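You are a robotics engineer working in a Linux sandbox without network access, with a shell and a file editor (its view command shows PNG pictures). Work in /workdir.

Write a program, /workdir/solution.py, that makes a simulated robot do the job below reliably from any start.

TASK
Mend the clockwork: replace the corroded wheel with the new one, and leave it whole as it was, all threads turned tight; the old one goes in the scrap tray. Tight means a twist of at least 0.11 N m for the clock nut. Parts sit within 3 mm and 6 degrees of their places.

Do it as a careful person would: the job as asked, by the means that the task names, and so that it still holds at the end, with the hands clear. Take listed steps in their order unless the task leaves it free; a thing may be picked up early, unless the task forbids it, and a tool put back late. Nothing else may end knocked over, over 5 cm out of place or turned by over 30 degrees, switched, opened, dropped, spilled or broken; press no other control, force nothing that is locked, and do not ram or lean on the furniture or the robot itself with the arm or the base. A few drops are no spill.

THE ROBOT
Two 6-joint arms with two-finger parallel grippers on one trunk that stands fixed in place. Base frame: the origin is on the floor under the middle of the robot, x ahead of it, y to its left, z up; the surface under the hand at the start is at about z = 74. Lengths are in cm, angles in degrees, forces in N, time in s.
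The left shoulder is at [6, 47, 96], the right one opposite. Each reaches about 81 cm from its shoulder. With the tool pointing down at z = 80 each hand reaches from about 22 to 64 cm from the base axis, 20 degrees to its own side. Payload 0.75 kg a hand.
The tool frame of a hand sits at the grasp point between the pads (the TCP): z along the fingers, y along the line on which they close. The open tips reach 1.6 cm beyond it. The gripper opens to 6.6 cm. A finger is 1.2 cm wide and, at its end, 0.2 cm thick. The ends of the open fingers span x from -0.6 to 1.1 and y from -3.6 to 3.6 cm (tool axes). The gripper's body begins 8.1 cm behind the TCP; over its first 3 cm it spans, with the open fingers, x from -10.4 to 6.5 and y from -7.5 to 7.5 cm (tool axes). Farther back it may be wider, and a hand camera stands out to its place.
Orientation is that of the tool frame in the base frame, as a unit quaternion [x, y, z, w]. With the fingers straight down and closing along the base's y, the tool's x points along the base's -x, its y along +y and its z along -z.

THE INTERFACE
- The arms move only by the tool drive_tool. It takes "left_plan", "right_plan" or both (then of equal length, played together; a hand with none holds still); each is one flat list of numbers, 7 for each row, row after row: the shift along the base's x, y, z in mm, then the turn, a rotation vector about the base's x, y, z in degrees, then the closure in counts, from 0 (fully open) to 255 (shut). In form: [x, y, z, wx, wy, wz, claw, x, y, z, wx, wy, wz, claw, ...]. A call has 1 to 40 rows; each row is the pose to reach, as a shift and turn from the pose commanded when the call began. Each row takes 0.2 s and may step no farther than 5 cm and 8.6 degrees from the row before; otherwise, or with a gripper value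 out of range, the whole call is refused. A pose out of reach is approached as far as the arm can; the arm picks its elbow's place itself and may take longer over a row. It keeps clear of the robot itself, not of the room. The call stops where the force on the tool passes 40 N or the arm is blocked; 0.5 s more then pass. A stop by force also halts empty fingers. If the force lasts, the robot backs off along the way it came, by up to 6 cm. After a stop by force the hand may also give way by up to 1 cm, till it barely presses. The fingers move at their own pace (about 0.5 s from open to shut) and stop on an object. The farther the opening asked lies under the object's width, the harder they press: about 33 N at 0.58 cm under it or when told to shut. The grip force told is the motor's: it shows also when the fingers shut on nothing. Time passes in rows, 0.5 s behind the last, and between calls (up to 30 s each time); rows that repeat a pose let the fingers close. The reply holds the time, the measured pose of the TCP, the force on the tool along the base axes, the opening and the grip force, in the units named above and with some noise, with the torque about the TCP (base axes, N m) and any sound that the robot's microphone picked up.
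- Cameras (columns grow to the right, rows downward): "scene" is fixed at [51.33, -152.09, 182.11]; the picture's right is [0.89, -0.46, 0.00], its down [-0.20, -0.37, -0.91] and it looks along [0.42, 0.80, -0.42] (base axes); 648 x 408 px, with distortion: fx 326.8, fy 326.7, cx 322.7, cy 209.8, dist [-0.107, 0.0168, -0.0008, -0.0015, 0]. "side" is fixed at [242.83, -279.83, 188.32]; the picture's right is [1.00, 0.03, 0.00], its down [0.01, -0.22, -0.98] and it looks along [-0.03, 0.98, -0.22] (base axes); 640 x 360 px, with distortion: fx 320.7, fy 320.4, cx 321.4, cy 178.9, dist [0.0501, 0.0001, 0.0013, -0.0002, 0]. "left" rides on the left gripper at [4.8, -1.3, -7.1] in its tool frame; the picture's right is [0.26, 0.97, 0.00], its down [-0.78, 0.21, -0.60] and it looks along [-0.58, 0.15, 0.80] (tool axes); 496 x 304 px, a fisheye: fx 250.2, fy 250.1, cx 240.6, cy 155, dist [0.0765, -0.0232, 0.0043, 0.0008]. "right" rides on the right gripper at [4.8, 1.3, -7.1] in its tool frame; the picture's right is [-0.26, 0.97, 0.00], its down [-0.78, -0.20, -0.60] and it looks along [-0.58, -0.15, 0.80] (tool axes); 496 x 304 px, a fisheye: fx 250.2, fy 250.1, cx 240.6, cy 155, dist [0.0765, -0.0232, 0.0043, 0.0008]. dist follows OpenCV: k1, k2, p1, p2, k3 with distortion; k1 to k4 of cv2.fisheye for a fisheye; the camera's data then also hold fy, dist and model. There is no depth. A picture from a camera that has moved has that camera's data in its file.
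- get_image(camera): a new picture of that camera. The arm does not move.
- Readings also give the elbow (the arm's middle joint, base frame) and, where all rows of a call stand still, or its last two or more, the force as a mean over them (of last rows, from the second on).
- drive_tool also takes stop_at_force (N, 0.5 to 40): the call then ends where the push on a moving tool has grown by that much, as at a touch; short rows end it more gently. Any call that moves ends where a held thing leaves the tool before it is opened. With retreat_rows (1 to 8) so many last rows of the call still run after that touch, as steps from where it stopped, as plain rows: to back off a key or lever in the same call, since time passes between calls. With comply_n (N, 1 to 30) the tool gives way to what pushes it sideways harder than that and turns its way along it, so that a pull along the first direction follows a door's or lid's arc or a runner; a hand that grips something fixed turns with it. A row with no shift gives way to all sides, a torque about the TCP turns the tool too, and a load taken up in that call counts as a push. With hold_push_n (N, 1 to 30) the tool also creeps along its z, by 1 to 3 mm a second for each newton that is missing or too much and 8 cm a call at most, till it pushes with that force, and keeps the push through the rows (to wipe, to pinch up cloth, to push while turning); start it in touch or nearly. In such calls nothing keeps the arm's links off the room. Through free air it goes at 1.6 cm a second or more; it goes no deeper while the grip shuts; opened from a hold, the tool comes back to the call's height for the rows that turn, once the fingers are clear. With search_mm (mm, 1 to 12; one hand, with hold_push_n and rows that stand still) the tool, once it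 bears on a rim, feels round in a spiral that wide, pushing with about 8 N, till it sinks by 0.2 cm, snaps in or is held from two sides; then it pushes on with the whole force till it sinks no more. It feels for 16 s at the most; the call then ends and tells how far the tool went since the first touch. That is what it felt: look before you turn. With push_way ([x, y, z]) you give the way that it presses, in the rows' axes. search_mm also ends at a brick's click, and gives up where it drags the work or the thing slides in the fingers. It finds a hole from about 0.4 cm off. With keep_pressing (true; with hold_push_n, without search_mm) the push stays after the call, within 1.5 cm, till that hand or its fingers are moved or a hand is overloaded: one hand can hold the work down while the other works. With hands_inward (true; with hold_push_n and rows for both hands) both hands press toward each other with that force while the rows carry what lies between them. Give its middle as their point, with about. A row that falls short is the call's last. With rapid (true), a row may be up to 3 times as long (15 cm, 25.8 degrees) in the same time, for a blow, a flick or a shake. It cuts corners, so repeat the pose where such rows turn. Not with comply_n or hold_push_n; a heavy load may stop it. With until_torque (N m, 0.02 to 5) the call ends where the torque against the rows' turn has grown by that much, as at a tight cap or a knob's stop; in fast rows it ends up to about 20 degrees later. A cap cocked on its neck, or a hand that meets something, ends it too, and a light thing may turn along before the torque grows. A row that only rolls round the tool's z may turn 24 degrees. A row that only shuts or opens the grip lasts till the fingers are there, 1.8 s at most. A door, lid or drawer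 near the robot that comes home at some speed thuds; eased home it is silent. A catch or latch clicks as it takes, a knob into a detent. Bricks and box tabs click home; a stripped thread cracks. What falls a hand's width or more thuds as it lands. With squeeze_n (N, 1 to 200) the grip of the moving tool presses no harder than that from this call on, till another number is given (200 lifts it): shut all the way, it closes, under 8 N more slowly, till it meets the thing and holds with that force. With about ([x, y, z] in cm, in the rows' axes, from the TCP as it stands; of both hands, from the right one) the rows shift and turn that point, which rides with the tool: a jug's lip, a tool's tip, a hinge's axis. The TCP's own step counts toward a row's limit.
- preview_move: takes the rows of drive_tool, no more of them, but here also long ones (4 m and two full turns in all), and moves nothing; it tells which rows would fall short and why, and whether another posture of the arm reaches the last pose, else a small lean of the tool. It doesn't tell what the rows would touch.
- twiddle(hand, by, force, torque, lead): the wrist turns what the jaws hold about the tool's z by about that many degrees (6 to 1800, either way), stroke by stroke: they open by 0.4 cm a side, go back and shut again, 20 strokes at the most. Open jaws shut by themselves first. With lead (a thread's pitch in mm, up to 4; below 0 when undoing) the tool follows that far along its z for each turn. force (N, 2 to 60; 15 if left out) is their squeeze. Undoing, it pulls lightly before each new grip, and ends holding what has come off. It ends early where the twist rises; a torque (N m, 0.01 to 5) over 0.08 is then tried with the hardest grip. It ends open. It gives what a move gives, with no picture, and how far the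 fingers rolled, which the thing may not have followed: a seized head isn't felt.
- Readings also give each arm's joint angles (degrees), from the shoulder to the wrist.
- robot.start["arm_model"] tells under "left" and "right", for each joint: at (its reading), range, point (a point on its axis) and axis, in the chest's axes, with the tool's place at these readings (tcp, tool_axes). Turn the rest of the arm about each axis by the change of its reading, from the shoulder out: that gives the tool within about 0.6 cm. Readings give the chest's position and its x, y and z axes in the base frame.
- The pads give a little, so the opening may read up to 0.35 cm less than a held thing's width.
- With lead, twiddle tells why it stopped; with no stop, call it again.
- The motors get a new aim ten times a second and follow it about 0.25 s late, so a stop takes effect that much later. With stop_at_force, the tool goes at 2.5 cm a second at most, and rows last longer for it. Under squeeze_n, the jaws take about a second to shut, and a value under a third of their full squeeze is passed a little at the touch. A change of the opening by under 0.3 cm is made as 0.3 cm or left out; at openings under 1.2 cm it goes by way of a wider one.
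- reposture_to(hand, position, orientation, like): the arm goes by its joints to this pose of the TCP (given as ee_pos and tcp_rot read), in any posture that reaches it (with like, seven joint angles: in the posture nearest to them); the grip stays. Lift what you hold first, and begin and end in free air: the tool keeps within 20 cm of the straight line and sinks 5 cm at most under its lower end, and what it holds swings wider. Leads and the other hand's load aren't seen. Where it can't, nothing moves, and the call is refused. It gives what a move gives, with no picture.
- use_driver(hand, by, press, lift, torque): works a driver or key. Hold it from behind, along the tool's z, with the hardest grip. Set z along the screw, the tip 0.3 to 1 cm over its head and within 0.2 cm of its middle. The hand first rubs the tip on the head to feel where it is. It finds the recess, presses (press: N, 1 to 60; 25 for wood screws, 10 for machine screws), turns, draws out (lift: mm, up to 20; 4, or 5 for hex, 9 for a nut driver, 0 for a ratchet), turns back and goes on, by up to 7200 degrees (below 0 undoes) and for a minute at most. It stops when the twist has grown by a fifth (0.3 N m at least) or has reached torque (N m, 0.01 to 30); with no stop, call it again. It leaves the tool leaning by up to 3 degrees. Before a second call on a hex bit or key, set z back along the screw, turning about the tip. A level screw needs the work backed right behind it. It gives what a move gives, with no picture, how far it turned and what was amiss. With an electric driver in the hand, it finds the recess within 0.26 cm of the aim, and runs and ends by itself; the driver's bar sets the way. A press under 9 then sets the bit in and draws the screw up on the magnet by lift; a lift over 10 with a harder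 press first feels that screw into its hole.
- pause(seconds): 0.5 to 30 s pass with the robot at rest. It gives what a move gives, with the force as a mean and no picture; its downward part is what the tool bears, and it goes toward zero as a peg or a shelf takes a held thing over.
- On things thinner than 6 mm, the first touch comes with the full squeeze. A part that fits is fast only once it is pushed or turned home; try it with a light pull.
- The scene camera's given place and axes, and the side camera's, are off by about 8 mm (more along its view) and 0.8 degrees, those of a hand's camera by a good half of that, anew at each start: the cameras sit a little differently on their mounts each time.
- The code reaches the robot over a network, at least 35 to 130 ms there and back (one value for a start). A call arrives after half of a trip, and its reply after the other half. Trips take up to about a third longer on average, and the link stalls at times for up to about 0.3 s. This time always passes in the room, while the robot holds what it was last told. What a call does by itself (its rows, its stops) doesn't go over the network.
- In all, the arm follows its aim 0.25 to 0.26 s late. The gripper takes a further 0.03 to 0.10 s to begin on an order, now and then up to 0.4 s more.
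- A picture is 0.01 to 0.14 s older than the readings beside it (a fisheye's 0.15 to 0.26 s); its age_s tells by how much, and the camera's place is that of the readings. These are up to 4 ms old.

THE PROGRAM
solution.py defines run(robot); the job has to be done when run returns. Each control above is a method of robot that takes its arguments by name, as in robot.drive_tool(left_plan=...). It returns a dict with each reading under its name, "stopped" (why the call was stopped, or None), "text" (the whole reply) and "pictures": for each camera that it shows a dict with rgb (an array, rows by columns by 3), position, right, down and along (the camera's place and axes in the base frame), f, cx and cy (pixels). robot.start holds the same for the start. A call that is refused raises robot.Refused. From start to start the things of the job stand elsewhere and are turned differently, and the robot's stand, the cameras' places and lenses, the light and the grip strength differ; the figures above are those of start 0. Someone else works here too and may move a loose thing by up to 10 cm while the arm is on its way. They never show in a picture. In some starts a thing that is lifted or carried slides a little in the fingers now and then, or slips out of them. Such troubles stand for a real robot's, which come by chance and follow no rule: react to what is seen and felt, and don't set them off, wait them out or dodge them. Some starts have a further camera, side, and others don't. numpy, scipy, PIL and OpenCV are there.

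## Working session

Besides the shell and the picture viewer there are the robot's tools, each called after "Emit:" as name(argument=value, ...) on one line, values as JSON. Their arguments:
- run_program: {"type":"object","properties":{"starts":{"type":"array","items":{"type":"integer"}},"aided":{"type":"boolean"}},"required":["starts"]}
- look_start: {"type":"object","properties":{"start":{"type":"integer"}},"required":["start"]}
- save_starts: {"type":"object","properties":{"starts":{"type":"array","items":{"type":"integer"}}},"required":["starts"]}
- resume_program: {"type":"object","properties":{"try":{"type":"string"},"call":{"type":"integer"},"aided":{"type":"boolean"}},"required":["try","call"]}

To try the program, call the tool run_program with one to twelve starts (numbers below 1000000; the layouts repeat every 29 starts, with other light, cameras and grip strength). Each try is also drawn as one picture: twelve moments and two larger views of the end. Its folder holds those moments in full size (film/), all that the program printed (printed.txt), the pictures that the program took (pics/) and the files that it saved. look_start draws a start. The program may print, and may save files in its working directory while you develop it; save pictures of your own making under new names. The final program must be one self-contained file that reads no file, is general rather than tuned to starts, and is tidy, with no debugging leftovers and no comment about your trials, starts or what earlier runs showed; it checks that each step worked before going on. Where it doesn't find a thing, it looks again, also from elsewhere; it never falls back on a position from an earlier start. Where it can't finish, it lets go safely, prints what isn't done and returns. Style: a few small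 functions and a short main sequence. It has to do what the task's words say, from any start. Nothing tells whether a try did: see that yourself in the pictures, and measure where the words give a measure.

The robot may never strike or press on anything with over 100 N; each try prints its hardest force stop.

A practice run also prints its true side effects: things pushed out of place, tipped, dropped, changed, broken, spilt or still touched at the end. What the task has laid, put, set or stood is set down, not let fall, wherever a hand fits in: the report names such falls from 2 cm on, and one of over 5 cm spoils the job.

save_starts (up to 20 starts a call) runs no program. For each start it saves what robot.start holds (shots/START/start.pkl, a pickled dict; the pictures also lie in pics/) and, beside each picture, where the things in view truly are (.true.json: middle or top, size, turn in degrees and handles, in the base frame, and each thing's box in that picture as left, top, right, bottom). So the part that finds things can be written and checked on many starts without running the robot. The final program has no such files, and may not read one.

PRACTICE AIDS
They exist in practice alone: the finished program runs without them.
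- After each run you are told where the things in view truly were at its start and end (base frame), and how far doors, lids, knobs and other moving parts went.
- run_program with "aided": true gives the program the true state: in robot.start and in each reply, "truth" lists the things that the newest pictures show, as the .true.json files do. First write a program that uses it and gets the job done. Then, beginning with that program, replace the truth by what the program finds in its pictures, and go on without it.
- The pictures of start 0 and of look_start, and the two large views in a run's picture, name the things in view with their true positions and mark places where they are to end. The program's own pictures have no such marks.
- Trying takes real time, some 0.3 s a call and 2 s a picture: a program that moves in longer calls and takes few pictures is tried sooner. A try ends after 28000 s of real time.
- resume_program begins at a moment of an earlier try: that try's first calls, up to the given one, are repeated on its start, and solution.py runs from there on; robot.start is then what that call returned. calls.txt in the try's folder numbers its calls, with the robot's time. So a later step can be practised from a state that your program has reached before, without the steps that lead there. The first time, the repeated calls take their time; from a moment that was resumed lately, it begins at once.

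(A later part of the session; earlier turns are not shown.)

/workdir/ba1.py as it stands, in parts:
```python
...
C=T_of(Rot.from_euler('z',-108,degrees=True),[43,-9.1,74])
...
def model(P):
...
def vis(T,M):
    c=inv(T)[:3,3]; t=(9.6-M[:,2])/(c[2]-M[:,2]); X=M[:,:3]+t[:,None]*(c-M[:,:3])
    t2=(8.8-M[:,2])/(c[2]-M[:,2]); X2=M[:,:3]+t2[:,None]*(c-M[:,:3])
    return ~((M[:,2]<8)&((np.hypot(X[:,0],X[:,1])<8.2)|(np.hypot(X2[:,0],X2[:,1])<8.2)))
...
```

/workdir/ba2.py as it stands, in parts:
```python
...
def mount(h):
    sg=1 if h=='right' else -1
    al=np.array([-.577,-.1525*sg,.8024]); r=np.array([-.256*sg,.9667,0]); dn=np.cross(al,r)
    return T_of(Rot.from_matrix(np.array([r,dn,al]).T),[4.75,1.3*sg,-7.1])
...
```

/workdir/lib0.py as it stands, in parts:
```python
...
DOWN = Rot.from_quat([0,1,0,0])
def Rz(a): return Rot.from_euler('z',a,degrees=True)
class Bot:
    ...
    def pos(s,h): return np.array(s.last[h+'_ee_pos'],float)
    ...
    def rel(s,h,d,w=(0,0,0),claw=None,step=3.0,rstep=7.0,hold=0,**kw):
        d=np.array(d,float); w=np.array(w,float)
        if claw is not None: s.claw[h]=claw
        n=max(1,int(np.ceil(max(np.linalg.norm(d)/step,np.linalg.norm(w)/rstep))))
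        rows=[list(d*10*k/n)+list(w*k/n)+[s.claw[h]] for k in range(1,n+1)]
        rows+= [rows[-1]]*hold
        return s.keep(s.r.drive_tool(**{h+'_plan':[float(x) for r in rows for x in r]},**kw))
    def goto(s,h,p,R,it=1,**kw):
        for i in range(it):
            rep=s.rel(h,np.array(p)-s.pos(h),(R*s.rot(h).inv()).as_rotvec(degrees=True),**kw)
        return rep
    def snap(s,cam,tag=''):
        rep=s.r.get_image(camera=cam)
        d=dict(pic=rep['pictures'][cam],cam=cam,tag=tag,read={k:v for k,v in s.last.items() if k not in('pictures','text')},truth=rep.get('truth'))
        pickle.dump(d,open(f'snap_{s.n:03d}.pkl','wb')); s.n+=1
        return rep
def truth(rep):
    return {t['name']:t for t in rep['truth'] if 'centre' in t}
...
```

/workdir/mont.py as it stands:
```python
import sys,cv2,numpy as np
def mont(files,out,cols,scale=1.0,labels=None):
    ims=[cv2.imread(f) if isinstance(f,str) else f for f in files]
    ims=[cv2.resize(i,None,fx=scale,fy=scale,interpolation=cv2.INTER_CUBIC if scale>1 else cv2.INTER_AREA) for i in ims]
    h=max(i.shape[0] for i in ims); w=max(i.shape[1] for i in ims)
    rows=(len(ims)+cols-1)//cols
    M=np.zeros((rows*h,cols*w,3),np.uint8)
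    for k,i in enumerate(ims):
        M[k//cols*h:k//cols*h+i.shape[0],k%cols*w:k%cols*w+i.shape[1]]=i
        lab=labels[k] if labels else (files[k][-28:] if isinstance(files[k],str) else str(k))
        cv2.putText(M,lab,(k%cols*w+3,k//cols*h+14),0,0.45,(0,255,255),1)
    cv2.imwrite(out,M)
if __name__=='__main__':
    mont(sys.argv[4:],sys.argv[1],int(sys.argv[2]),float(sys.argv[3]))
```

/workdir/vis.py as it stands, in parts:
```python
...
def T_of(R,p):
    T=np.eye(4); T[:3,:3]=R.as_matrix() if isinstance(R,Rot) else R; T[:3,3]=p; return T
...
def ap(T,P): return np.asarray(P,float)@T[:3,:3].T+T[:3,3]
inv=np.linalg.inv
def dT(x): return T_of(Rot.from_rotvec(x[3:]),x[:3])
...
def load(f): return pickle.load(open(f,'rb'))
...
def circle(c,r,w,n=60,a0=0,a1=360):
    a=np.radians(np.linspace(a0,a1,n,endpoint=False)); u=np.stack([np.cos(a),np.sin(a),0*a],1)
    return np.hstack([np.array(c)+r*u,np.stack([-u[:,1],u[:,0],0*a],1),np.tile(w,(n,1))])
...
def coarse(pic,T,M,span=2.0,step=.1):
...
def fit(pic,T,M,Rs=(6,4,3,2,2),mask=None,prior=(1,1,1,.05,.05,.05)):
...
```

```bash
cd /workdir; python3 -c "import matplotlib; print(matplotlib.__version__)"; cat > an1.py <<'E'
from vis import *
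import ba1, ba3
from ba2 import mount
import sys
P=dict(ro=7.72,ri=5.084,half=9.606,zp=6.444,sx=8.306,zs=6.611,rs=.375,znut=13.665,rh=.229,er=.735,ez=9.5,erad=8.6)
FP,FX=load('ba3.pkl')
mask=np.zeros((304,496),np.uint8)
cv2.fillPoly(mask,[np.array([(0,190),(152,110),(175,142),(148,304),(0,304)]),np.array([(300,70),(496,100),(496,304),(382,304),(300,106)])],1); mask=mask>0
for st,c,yaw in ((3,(43,-9.1),-108),(16,(43.6,-2.8),-71)):
    run=f'runs/005_start{st}'
    log=load(run+'/log.pkl'); p0=np.array(log[0][1]['right_ee_pos'])
    print('start',st)
    if st==3:
      for cmd,r in log[::2]: print(cmd.round(1),(r['right_ee_pos']-p0).round(2),r['right_joint angles'],r['right_ft_force'])
    K=mount('right')@dT(FX[2+2*st]); C=T_of(Rot.from_euler('z',yaw,degrees=True),[*c,74.05]); M=ba1.model(P); T=None; out=[]
    for n in range(37):
        d=load(f'{run}/snap_{n:03d}.pkl'); Tr=T_of(Rot.from_quat(d['read']['right_tcp_rot']),d['read']['right_ee_pos'])
        T=coarse(d['pic'],inv(Tr@K)@C,M[:200:3],1.6,.2)
        T,ok,res=fit(d['pic'],T,M[ba1.vis(T,M)],mask=mask)
        E=C@inv(K@T); out.append((d['tag'],(Tr[:3,3]-p0).round(2),(E[:3,3]-Tr[:3,3]).round(2),Rot.from_matrix(E[:3,:3]@Tr[:3,:3].T).as_rotvec(degrees=True).round(2),np.median(abs(res)).round(2)))
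    for o in out[::2 if st==3 else 1]: print(*o)
E
python3 an1.py
```

```text
start 3
[0. 0. 0.] [0. 0. 0.] [45.5, 37.6, 0.0, 59.2, -0.1, 83.7, 45.5] [-3.6, -3.8, -0.2]
[0.2 0.  0. ] [0.1  0.11 0.01] [45.5, 37.9, 0.0, 58.6, -0.1, 84.0, 45.5] [-4.4, -5.1, 0.1]
[0.4 0.  0. ] [0.15 0.18 0.02] [45.5, 38.1, 0.0, 58.3, -0.1, 84.2, 45.5] [-4.4, -4.3, -0.7]
[0.6 0.  0. ] [0.25 0.27 0.03] [45.5, 38.5, 0.0, 57.6, -0.1, 84.5, 45.5] [-5.1, -4.3, -0.3]
[0.8 0.  0. ] [0.42 0.28 0.03] [45.4, 38.9, 0.0, 56.9, -0.1, 84.8, 45.5] [-5.1, -3.8, -0.4]
[0.6 0.  0. ] [0.42 0.28 0.03] [45.4, 38.9, 0.0, 56.9, -0.1, 84.8, 45.5] [-2.8, -1.7, -0.6]
[0.4 0.  0. ] [ 0.41  0.25 -0.15] [45.4, 38.9, 0.0, 57.3, -0.1, 84.5, 45.5] [2.9, 1.4, 0.6]
[0.2 0.  0. ] [ 0.32  0.14 -0.5 ] [45.4, 38.9, 0.0, 58.0, -0.1, 84.1, 45.5] [2.6, 3.2, 0.3]
[0. 0. 0.] [ 0.18  0.05 -0.83] [45.4, 38.8, 0.0, 58.6, -0.1, 83.8, 45.5] [4.3, 3.9, 0.0]
[-0.2  0.   0. ] [-0.08  0.1  -1.04] [45.7, 38.8, 0.0, 59.1, -0.1, 83.6, 45.7] [5.4, 5.4, -0.5]
[-0.4  0.   0. ] [-0.24  0.02 -1.01] [45.7, 38.4, 0.0, 59.8, -0.1, 83.3, 45.8] [6.5, 5.0, -0.4]
[-0.6  0.   0. ] [-0.49  0.03 -0.97] [45.9, 38.0, 0.0, 60.5, -0.1, 83.1, 45.9] [5.9, 5.7, -0.3]
[-0.8  0.   0. ] [-0.69  0.09 -0.94] [46.1, 37.7, 0.0, 60.8, -0.1, 83.0, 46.2] [5.1, 5.1, -0.2]
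[-0.6  0.   0. ] [-0.68  0.11 -0.94] [46.1, 37.7, 0.0, 60.8, -0.1, 82.9, 46.2] [0.6, 1.7, -1.7]
[-0.4  0.   0. ] [-0.65  0.11 -0.85] [46.1, 37.7, 0.0, 60.7, -0.1, 83.1, 46.2] [-1.7, -0.7, -2.7]
[-0.2  0.   0. ] [-0.53  0.24 -0.51] [46.1, 37.7, 0.0, 60.0, -0.1, 83.4, 46.2] [-2.2, -2.2, -1.4]
[-0.  0.  0.] [-0.42  0.29 -0.37] [46.1, 37.7, 0.0, 59.7, -0.1, 83.4, 46.1] [-2.7, -2.7, -0.6]
[-0.   0.2  0. ] [-0.23  0.47  0.03] [46.1, 37.8, 0.0, 58.9, -0.1, 83.7, 46.1] [-4.5, -4.4, -0.7]
[-0.   0.4  0. ] [-0.19  0.53  0.12] [46.1, 38.0, 0.0, 58.4, -0.1, 84.0, 46.1] [-4.2, -4.0, 0.0]
[-0.   0.6  0. ] [-0.12  0.62  0.06] [46.1, 38.3, 0.0, 58.0, -0.1, 84.1, 46.1] [-3.4, -4.3, -0.6]
[-0.   0.8  0. ] [-0.04  0.79  0.06] [46.1, 38.8, 0.0, 57.0, -0.1, 84.6, 46.1] [-4.3, -5.1, -0.1]
[-0.   0.6  0. ] [-0.02  0.81  0.06] [46.2, 38.8, 0.0, 57.0, -0.1, 84.5, 46.1] [0.8, 1.1, 0.7]
[-0.   0.4  0. ] [-0.09  0.74 -0.28] [46.2, 38.8, 0.0, 57.6, -0.1, 84.0, 46.1] [2.5, 2.1, 0.8]
[-0.   0.2  0. ] [-0.19  0.62 -0.54] [46.2, 38.8, 0.0, 58.2, -0.1, 83.8, 46.1] [3.0, 4.2, 1.0]
[-0.  0.  0.] [-0.36  0.45 -1.02] [46.2, 38.8, 0.0, 59.1, -0.1, 83.4, 46.1] [4.0, 5.2, 0.1]
[-0.  -0.2  0. ] [-0.3   0.27 -0.99] [46.0, 38.6, 0.0, 59.5, -0.1, 83.3, 46.0] [5.3, 5.9, -0.9]
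[-0.  -0.4  0. ] [-0.33  0.09 -1.02] [45.9, 38.2, 0.0, 60.2, -0.1, 83.0, 45.9] [4.4, 5.7, 0.2]
[-0.  -0.6  0. ] [-0.29 -0.19 -0.97] [45.6, 37.8, 0.0, 60.8, -0.1, 82.7, 45.7] [4.6, 5.5, -0.7]
[-0.  -0.8  0. ] [-0.3  -0.28 -1.03] [45.6, 37.6, 0.0, 61.3, -0.1, 82.4, 45.6] [4.8, 6.8, -0.3]
[-0.  -0.6  0. ] [-0.3  -0.28 -1.03] [45.5, 37.6, 0.0, 61.3, -0.1, 82.4, 45.6] [2.1, 3.5, -0.9]
[-0.  -0.4  0. ] [-0.3  -0.28 -0.93] [45.5, 37.6, 0.0, 61.1, -0.1, 82.7, 45.6] [-1.8, -1.3, -0.8]
[-0.  -0.2  0. ] [-0.17 -0.14 -0.52] [45.5, 37.6, 0.0, 60.3, -0.1, 83.1, 45.6] [-2.6, -2.8, -1.5]
[-0. -0.  0.] [-0.01  0.01 -0.13] [45.5, 37.6, 0.0, 59.5, -0.1, 83.4, 45.6] [-4.0, -3.2, -0.6]
[-0.  -0.   0.2] [-0.04 -0.01 -0.13] [45.5, 37.6, 0.0, 59.5, -0.1, 83.5, 45.6] [-2.9, -3.0, -0.2]
[-0.  -0.   0.4] [0.   0.01 0.1 ] [45.5, 37.6, 0.0, 59.1, -0.1, 83.9, 45.6] [-0.9, -2.1, -0.7]
[-0.  -0.   0.6] [-0.04  0.    0.29] [45.5, 37.6, 0.0, 58.6, -0.1, 84.5, 45.6] [-3.4, -3.5, -1.8]
[-0.  -0.   0.8] [0.01 0.02 0.48] [45.5, 37.6, 0.0, 58.3, -0.1, 84.7, 45.6] [-1.3, -2.0, -2.1]
[-0.  -0.   0.6] [0.06 0.07 0.48] [45.5, 37.6, 0.0, 58.3, -0.1, 84.5, 45.6] [0.8, 0.2, 0.2]
[-0.  -0.   0.4] [0.04 0.1  0.48] [45.5, 37.6, 0.0, 58.3, -0.1, 84.5, 45.6] [-1.3, -1.7, 0.0]
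[-0.  -0.   0.2] [0.15 0.2  0.4 ] [45.5, 37.6, 0.0, 58.5, -0.1, 84.0, 45.6] [0.5, -0.2, -0.1]
[-0. -0.  0.] [0.12 0.14 0.14] [45.5, 37.6, 0.0, 59.0, -0.1, 83.5, 45.6] [1.0, 1.9, 1.3]
[-0.  -0.  -0.2] [0.15 0.18 0.13] [45.5, 37.6, 0.0, 59.0, -0.1, 83.3, 45.6] [0.8, 1.4, 1.5]
[-0.  -0.  -0.4] [ 0.13  0.17 -0.08] [45.5, 37.6, 0.0, 59.4, -0.1, 83.0, 45.6] [1.0, 0.3, 0.8]
[-0.  -0.  -0.6] [ 0.13  0.19 -0.26] [45.5, 37.6, 0.0, 59.8, -0.1, 82.5, 45.6] [0.5, -0.5, 1.9]
[-0.  -0.  -0.8] [ 0.12  0.15 -0.41] [45.5, 37.6, 0.0, 60.1, -0.1, 82.2, 45.6] [0.8, 1.1, 1.5]
[-0.  -0.  -0.6] [ 0.11  0.15 -0.41] [45.5, 37.6, 0.0, 60.1, -0.1, 82.2, 45.6] [-0.6, -0.3, 0.0]
[-0.  -0.  -0.4] [ 0.04  0.05 -0.41] [45.5, 37.6, 0.0, 60.0, -0.1, 82.6, 45.6] [-2.0, -2.7, 0.8]
[-0.  -0.  -0.2] [-0.05 -0.02 -0.41] [45.5, 37.6, 0.0, 60.0, -0.1, 83.0, 45.6] [-3.6, -4.1, -1.1]
[-0. -0. -0.] [-0.04 -0.02 -0.25] [45.5, 37.6, 0.0, 59.7, -0.1, 83.2, 45.6] [-0.5, -0.2, -0.8]
[0. 0. 0.] [0. 0. 0.] [-0.27  0.09 -0.05] [ 2.1   0.98 -1.21] 0.15
[0.8 0.  0. ] [0.42 0.28 0.03] [-0.27  0.08 -0.08] [ 2.09  0.91 -1.15] 0.14
[0. 0. 0.] [ 0.18  0.05 -0.83] [-0.25  0.1  -0.  ] [ 2.17  0.98 -1.18] 0.13
[-0.8  0.   0. ] [-0.69  0.09 -0.94] [-0.23  0.07 -0.06] [ 2.22  1.05 -1.16] 0.14
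[-0.  0.  0.] [-0.42  0.29 -0.37] [-0.24  0.09 -0.05] [ 2.1   1.   -1.29] 0.16
[-0.   0.8  0. ] [-0.04  0.79  0.06] [-0.27  0.06 -0.07] [ 2.28  0.88 -1.25] 0.15
[-0.  0.  0.] [-0.36  0.45 -1.02] [-0.25  0.08 -0.06] [ 2.14  0.97 -1.23] 0.19
[-0.  -0.8  0. ] [-0.3  -0.28 -1.03] [-0.26  0.09 -0.05] [ 2.17  0.91 -1.13] 0.18
[-0. -0.  0.] [-0.01  0.01 -0.13] [-0.27  0.07 -0.06] [ 2.17  0.88 -1.12] 0.16
[-0.  -0.   0.8] [0.01 0.02 0.48] [-0.27  0.1  -0.09] [ 2.    0.97 -1.13] 0.16
[-0. -0.  0.] [0.12 0.14 0.14] [-0.28  0.09 -0.07] [ 2.08  0.96 -1.16] 0.16
[-0.  -0.  -0.8] [ 0.12  0.15 -0.41] [-0.26  0.09 -0.06] [ 2.07  0.92 -1.18] 0.17
[-0. -0. -0.] [-0.04 -0.02 -0.25] [-0.26  0.1  -0.07] [ 2.12  0.85 -1.12] 0.14
dither 0 [-0.17 -0.07  0.02] [-0.25  0.08 -0.07] [ 1.98  0.94 -1.29] 0.14
dither 0 [-0.47  0.36  0.05] [-0.23  0.05 -0.08] [ 2.04  1.04 -1.3 ] 0.16
dither 4 [-0.34  0.37  0.07] [-0.25  0.09 -0.05] [ 2.21  0.95 -1.2 ] 0.16
dither 4 [-0.06  0.11 -1.05] [-0.27  0.09 -0.04] [ 2.17  0.99 -1.19] 0.16
dither 8 [-0.3   0.38 -0.24] [-0.27  0.05 -0.06] [ 2.19  0.86 -1.12] 0.14
dither 8 [-0.07 -0.04 -1.02] [-0.29  0.09 -0.05] [ 2.1   0.95 -1.15] 0.15
start 16
[0. 0. 0.] [0. 0. 0.] [ 0.2  -0.59 -0.26] [1.67 3.34 1.26] 0.18
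[0.4 0.  0. ] [0.21 0.22 0.04] [ 0.18 -0.65 -0.26] [1.45 3.42 1.51] 0.16
[0.8 0.  0. ] [0.27 0.29 0.05] [ 0.15 -0.69 -0.28] [1.42 3.34 1.65] 0.2
[0.4 0.  0. ] [ 0.22  0.27 -0.47] [ 0.18 -0.71 -0.27] [1.56 3.41 1.58] 0.17
[0. 0. 0.] [ 0.06  0.07 -1.19] [ 0.2  -0.59 -0.21] [1.57 3.36 1.24] 0.19
[-0.4  0.   0. ] [-0.29  0.   -1.18] [ 0.18 -0.57 -0.24] [1.6  3.52 0.98] 0.17
[-0.8  0.   0. ] [-0.63  0.04 -1.2 ] [ 0.18 -0.53 -0.22] [1.54 3.57 0.97] 0.16
[-0.4  0.   0. ] [-0.59  0.13 -0.21] [ 0.22 -0.57 -0.25] [1.48 3.63 1.14] 0.17
[-0.  0.  0.] [-0.41  0.33  0.13] [ 0.2  -0.59 -0.26] [1.62 3.39 1.32] 0.17
[-0.   0.4  0. ] [-0.25  0.52  0.1 ] [ 0.19 -0.63 -0.27] [1.53 3.39 1.47] 0.16
[-0.   0.8  0. ] [-0.11  0.66  0.1 ] [ 0.16 -0.69 -0.28] [1.51 3.34 1.64] 0.18
[-0.   0.4  0. ] [-0.26  0.48 -1.31] [ 0.2  -0.61 -0.22] [1.65 3.52 1.25] 0.17
[-0.  0.  0.] [-0.48  0.22 -1.22] [ 0.2  -0.56 -0.2 ] [1.62 3.52 1.04] 0.17
[-0.  -0.4  0. ] [-0.61 -0.07 -1.17] [ 0.21 -0.54 -0.25] [1.63 3.5  0.8 ] 0.2
[-0.  -0.8  0. ] [-0.59 -0.47 -1.19] [ 0.2  -0.53 -0.22] [1.56 3.57 0.76] 0.2
[-0.  -0.4  0. ] [-0.48 -0.36 -0.2 ] [ 0.18 -0.52 -0.27] [1.51 3.4  0.9 ] 0.15
[-0. -0.  0.] [-0.3  -0.17 -0.01] [ 0.19 -0.56 -0.24] [1.54 3.45 1.  ] 0.18
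[-0.  -0.   0.4] [-0.22 -0.06  0.36] [ 0.2  -0.56 -0.27] [1.5  3.4  1.11] 0.17
[-0.  -0.   0.8] [-0.26 -0.1   0.85] [ 0.21 -0.56 -0.4 ] [1.56 3.34 1.19] 0.15
[-0.  -0.   0.4] [-0.09  0.07  0.55] [ 0.16 -0.59 -0.27] [1.51 3.39 1.18] 0.16
[-0. -0.  0.] [-0.22 -0.04 -0.54] [ 0.25 -0.53 -0.23] [1.7  3.47 0.99] 0.17
[-0.  -0.  -0.4] [-0.14  0.03 -1.03] [ 0.18 -0.57 -0.25] [1.5  3.49 0.97] 0.19
[-0.  -0.  -0.8] [-0.22 -0.06 -1.87] [ 0.17 -0.57 -0.23] [1.57 3.54 0.84] 0.2
[-0.  -0.  -0.4] [-0.32 -0.19 -1.68] [ 0.18 -0.55 -0.23] [1.65 3.5  0.84] 0.21
[-0. -0. -0.] [-0.29 -0.16 -0.84] [ 0.18 -0.55 -0.23] [1.56 3.52 0.96] 0.21
dither 0 [-0.2  -0.05 -1.24] [ 0.21 -0.57 -0.21] [1.7  3.55 0.98] 0.19
dither 0 [-0.15 -0.28  0.  ] [ 0.18 -0.56 -0.24] [1.53 3.36 1.06] 0.19
dither 0 [-0.44 -0.55 -1.05] [ 0.17 -0.52 -0.26] [1.52 3.48 0.78] 0.2
dither 0 [-1.07 -0.23  0.16] [ 0.18 -0.53 -0.25] [1.63 3.46 0.86] 0.17
dither 4 [-0.99 -0.14 -0.04] [ 0.2  -0.53 -0.23] [1.6  3.5  0.77] 0.19
dither 4 [-0.98 -0.13 -0.12] [ 0.19 -0.54 -0.24] [1.57 3.54 0.81] 0.16
dither 4 [-1.06 -0.19 -0.86] [ 0.21 -0.54 -0.24] [1.6  3.63 0.76] 0.2
dither 4 [-0.64 -0.5  -0.84] [ 0.18 -0.55 -0.23] [1.56 3.48 0.79] 0.19
dither 8 [-0.53 -0.5  -0.69] [ 0.2  -0.54 -0.23] [1.61 3.46 0.88] 0.21
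dither 8 [-0.94 -0.15 -0.72] [ 0.19 -0.55 -0.23] [1.54 3.61 0.82] 0.21
dither 8 [-1.   -0.17 -0.73] [ 0.2  -0.55 -0.24] [1.57 3.56 0.85] 0.19
dither 8 [-0.74 -0.64 -0.8 ] [ 0.18 -0.54 -0.23] [1.6  3.63 0.76] 0.19Traceback (most recent call last):
  File "<string>", line 1, in <module>
    import matplotlib; print(matplotlib.__version__)
    ^^^^^^^^^^^^^^^^^
ModuleNotFoundError: No module named 'matplotlib'
```

```bash
cd /workdir; cat >> vis.py <<'E'
def jacobian(model,angles):
    T=np.eye(4); cols=[]
    for at,p,a,q in zip(model['at'],model['point'],model['axis'],angles):
        if not any(a): continue
        cols.append((ap(T,p),T[:3,:3]@a))
        R=Rot.from_rotvec(np.array(a)*(q-at),degrees=True); T=T@T_of(R,p-R.apply(p))
    tcp=ap(T,model['tcp'])
    return np.array([np.r_[np.radians(np.cross(a,tcp-p)),a] for p,a in cols]).T
def plot(series,out,W=900,H=260):
    ims=[]
    for name,xs,ys in series:
        im=np.full((H,W,3),255,np.uint8); xs=np.array(xs,float); ys=np.atleast_2d(ys)
        x0,x1,y0,y1=xs.min(),xs.max(),ys.min(),ys.max()
        for k,y in enumerate(ys):
            pts=np.stack([20+(xs-x0)/(x1-x0+1e-9)*(W-40),H-15-(y-y0)/(y1-y0+1e-9)*(H-40)],1).astype(np.int32)
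            c=[(255,0,0),(0,0,255),(0,150,0),(0,0,0)][k%4]; cv2.polylines(im,[pts],False,c,1,cv2.LINE_AA)
            for p in pts: cv2.circle(im,tuple(map(int,p)),2,c,-1)
        cv2.putText(im,f'{name} y {y0:.2f}..{y1:.2f} x {x0:.2f}..{x1:.2f}',(5,14),0,.5,(0,0,0)); ims.append(im)
    from mont import mont
    mont(ims,out,2,1,['']*len(ims))
E
python3 - <<'E'
from vis import *
S=[]
for st in (3,16):
    log=load(f'runs/005_start{st}/log.pkl'); m=load(f'shots/{st}/start.pkl')['arm_model']['right']
    r0=log[0][1]; J=jacobian(m,r0['right_joint angles']); print(J.round(2))
    U=[];Q=[]
    for cmd,r in log:
        U.append(np.linalg.solve(J,np.r_[cmd,0,0,0]))
        dq=np.delete(np.array(r['right_joint angles'])-r0['right_joint angles'],2)
        dp=np.array(r['right_ee_pos'])-r0['right_ee_pos']
        Q.append(np.linalg.lstsq(np.vstack([J[:3]/.015,np.eye(6)/.04]),np.r_[dp/.015,dq/.04],rcond=None)[0])
    U,Q=np.array(U),np.array(Q)
    S.append([(f'st{st} j{j} cmd,q,err',range(len(U)),[U[:,j],Q[:,j],U[:,j]-Q[:,j]]) for j in (0,1,2,4,5)])
plot([s for p in zip(*S) for s in p],'v/m1.png')
E
```

```text
[[-0.65 -0.04 -0.29 -0.25 -0.24 -0.  ]
 [ 0.64 -0.04 -0.29  0.24 -0.25 -0.  ]
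 [ 0.   -0.92 -0.52 -0.    0.    0.  ]
 [ 0.   -0.71 -0.71  0.7  -0.71 -0.  ]
 [ 0.    0.7   0.7   0.71  0.7  -0.01]
 [ 1.    0.    0.   -0.12 -0.   -1.  ]]
[[-0.76 -0.04 -0.17 -0.26 -0.23 -0.  ]
 [ 0.66 -0.05 -0.2   0.22 -0.26 -0.  ]
 [ 0.   -1.01 -0.51  0.    0.    0.  ]
 [ 0.   -0.76 -0.76  0.64 -0.76 -0.01]
 [ 0.    0.65  0.65  0.75  0.65 -0.01]
 [ 1.    0.    0.    0.16  0.   -1.  ]]
```

View /workdir/v/m1.png

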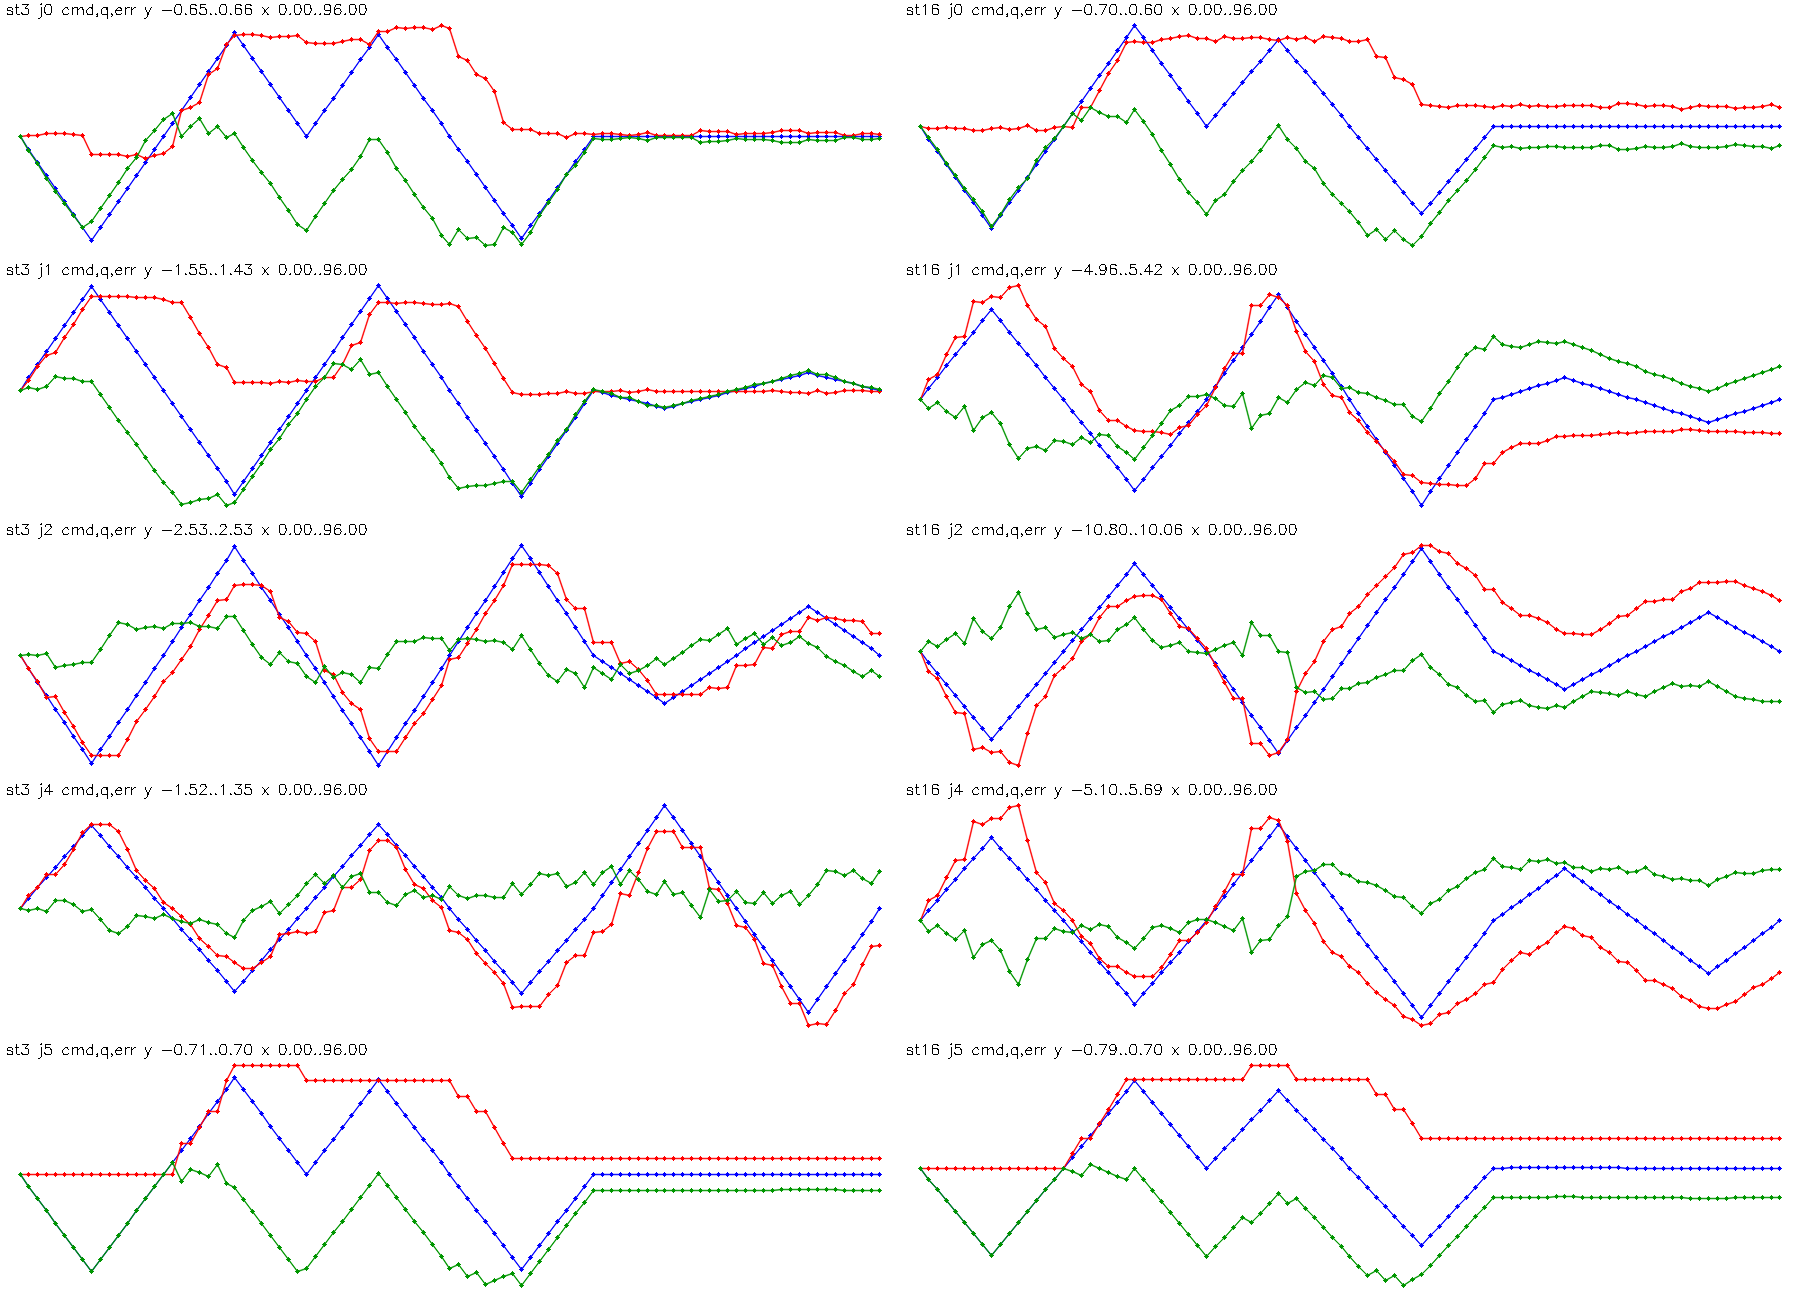

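```bash
cd /workdir; cat >> vis.py <<'E'
def fk(model,angles):
    T=np.eye(4)
    for at,p,a,q in zip(model['at'],model['point'],model['axis'],angles):
        R=Rot.from_rotvec(np.array(a)*(q-at),degrees=True); T=T@T_of(R,p-R.apply(p))
    return T_of(np.eye(3),[0,0,96])@T@T_of(Rot.from_matrix(np.array(model['tool_axes']).T),model['tcp'])
def readT(r,h): return T_of(Rot.from_quat(r[h+'_tcp_rot']),r[h+'_ee_pos'])
def twist(A,B): return np.r_[B[:3,3]-A[:3,3],Rot.from_matrix(B[:3,:3]@A[:3,:3].T).as_rotvec(degrees=True)]
E
python3 - <<'E'
from vis import *
np.set_printoptions(suppress=True,linewidth=150)
m=load('shots/3/start.pkl')['arm_model']['right']
for f in sorted(glob.glob('runs/00[34]_start3/snap*.pkl'))[:25:2]:
    r=load(f)['read']; print(r['right_joint angles'],twist(fk(m,r['right_joint angles']),readT(r,'right')).round(2))
m=load('shots/16/start.pkl')['arm_model']['right']
for c,r in load('runs/005_start16/log.pkl')[::8]: print(c.round(1),r['right_ee_pos'],r['right_joint angles'],twist(fk(m,r['right_joint angles']),readT(r,'right')).round(2))
E
cat > solution.py <<'E'
import sys; sys.path.insert(0,'/workdir')
from lib0 import *
def run(robot):
    b=Bot(robot)
    T=truth(robot.start)
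    c=np.array(T['clock movement']['centre'])
    h,o,sg=('left','right',1) if c[1]>0 else ('right','left',-1)
    b.rel(o,[-5,-sg*25,3])
    sh=np.array([6,47*sg,0]); az=np.degrees(np.arctan2(*(c-sh)[1::-1]))
    def pose(p,yaw,lean):
        return Rz(yaw)*Rot.from_euler('y',-lean,degrees=True)*DOWN
    u=np.array([np.cos(np.radians(az)),np.sin(np.radians(az)),0]); v=np.array([-u[1],u[0],0])
    for du,dv,z,yaw,lean in [(-8,0,98,0,10),(-3,0,95,0,15),(-1,0,92,0,0),(-1,0,92,60,0),(-1,0,92,-60,0),(-3,0,92,120,0),(-3,0,92,-120,0),(-3,0,92,0,0),(-3,0,92,0,25),(2,0,93,0,25),(-10,0,90,0,10),(-20,0,90,0,5),(-20,0,82,0,10),(-26,0,85,0,5),(-20,0,95,0,0),(-15,15,92,-45,0),(-15,15,85,-45,0),(-15,15,95,-45,0),(-15,-15,95,45,0),(-15,-15,85,45,0),(-12,0,100,0,0)]:
        p=c+du*u+dv*v; p[2]=z
        if p[0]>54: continue
        rep=b.goto(h,p,pose(p,az+yaw,lean),it=1,hold=2)
        b.snap(h,f'{du} {dv} {z} {yaw} {lean}')
    p=c.copy(); p[2]=94
    b.goto(h,p-8*u,pose(p,az,0),it=1,hold=2)
    for k in range(8):
        rep=b.rel(h,u*2,hold=2); print((b.pos(h)-sh)@u,b.pos(h),rep[h+'_joint angles'],rep[h+'_tcp_rot'],rep['stopped'])
    print(rep['text'][:300])
E
```

```text
[25.1, 9.3, 0.0, 95.9, -10.3, 55.2, 14.8] [-0.02  0.   -0.07  0.03  0.17  0.06]
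[25.2, 15.1, 0.0, 104.1, -13.6, 42.1, 19.6] [-0.01  0.03  0.01 -0.03  0.09  0.08]
[45.9, 38.5, 0.0, 43.4, -0.1, 98.2, 45.9] [ 0.01 -0.03  0.01 -0.08  0.04  0.06]
[45.5, 37.7, 0.0, 60.4, 0.1, 81.3, 45.6] [-0.01  0.02  0.04 -0.04 -0.07  0.04]
[45.7, 38.2, 0.0, 60.5, -0.2, 81.6, -14.6] [-0.01  0.01  0.01  0.01  0.03 -0.03]
[45.6, 37.5, 0.0, 60.9, 0.2, 81.1, -74.6] [ 0.04 -0.04  0.02 -0.13 -0.04 -0.03]
[45.6, 38.1, 0.0, 60.5, 0.0, 81.2, 106.0] [ 0.02 -0.02  0.03 -0.06  0.   -0.07]
[63.8, 19.7, 0.0, 98.3, -32.4, 52.8, 66.6] [ 0.02 -0.    0.07  0.06 -0.12  0.07]
[84.8, 28.5, 0.0, 113.4, -73.6, 63.7, 122.1] [ 0.03  0.03  0.03  0.03 -0.    0.01]
[50.9, 2.6, 0.0, 135.9, -106.2, 7.7, 100.0] [ 0.02 -0.04  0.01  0.04  0.05 -0.03]
[49.0, 2.7, 0.0, 132.7, -62.0, 5.3, 52.0] [0.03 0.05 0.02 0.01 0.02 0.09]
[46.7, 2.9, 0.0, 132.6, -55.9, 1.8, 42.9] [-0.02  0.01  0.01  0.01 -0.09  0.01]
[68.0, 34.5, 0.0, 76.5, -35.8, 74.2, 90.3] [-0.    0.03 -0.01  0.02 -0.05 -0.  ]
[0. 0. 0.] [43.63, -3.23, 92.44] [49.3, 56.5, 0.0, 24.3, 0.1, 99.8, 49.1] [ 0.01  0.    0.02 -0.07  0.04 -0.05]
[0.8 0.  0. ] [43.9, -2.94, 92.49] [49.3, 61.4, 0.0, 14.6, 0.1, 104.6, 49.1] [ 0.03  0.    0.07  0.16 -0.07 -0.06]
[0. 0. 0.] [43.69, -3.16, 91.25] [49.3, 58.4, 0.0, 22.7, 0.1, 100.3, 49.1] [-0.   -0.01 -0.07 -0.03  0.09 -0.06]
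[-0.8  0.   0. ] [43.0, -3.19, 91.24] [49.8, 55.0, 0.0, 29.4, 0.1, 97.0, 49.7] [-0.01 -0.02 -0.05 -0.03 -0.02 -0.06]
[-0.  0.  0.] [43.22, -2.9, 92.57] [49.8, 56.2, 0.0, 24.5, 0.1, 99.7, 49.7] [-0.02  0.01 -0.05 -0.1   0.06 -0.07]
[-0.   0.8  0. ] [43.52, -2.57, 92.54] [49.8, 61.3, 0.0, 14.5, 0.1, 104.5, 49.8] [-0.   -0.   -0.03 -0.06  0.01  0.02]
[-0.  0.  0.] [43.15, -3.01, 91.22] [49.8, 55.9, 0.0, 27.8, 0.1, 97.5, 49.7] [-0.   -0.01  0.01 -0.06 -0.   -0.06]
[-0.  -0.8  0. ] [43.04, -3.7, 91.25] [49.4, 52.6, 0.0, 34.1, 0.1, 94.4, 49.3] [-0.05 -0.01  0.   -0.03 -0.06  0.06]
[-0. -0.  0.] [43.33, -3.4, 92.43] [49.4, 53.5, 0.0, 30.1, 0.1, 96.7, 49.3] [0.01 0.03 0.   0.05 0.01 0.05]
[-0.  -0.   0.8] [43.37, -3.33, 93.29] [49.4, 54.8, 0.0, 26.0, 0.1, 99.5, 49.3] [-0.01  0.03  0.04  0.05  0.01  0.05]
[-0. -0.  0.] [43.41, -3.27, 91.9] [49.4, 54.9, 0.0, 28.3, 0.1, 97.3, 49.3] [-0.05 -0.01 -0.06 -0.14 -0.01  0.05]
[-0.  -0.  -0.8] [43.41, -3.29, 90.57] [49.4, 55.0, 0.0, 30.7, 0.1, 95.4, 49.3] [-0.01  0.02 -0.04 -0.03 -0.06  0.05]
[-0. -0. -0.] [43.34, -3.39, 91.6] [49.4, 54.9, 0.0, 29.0, 0.1, 97.2, 49.3] [-0.01  0.    0.   -0.03 -0.06  0.05]
```

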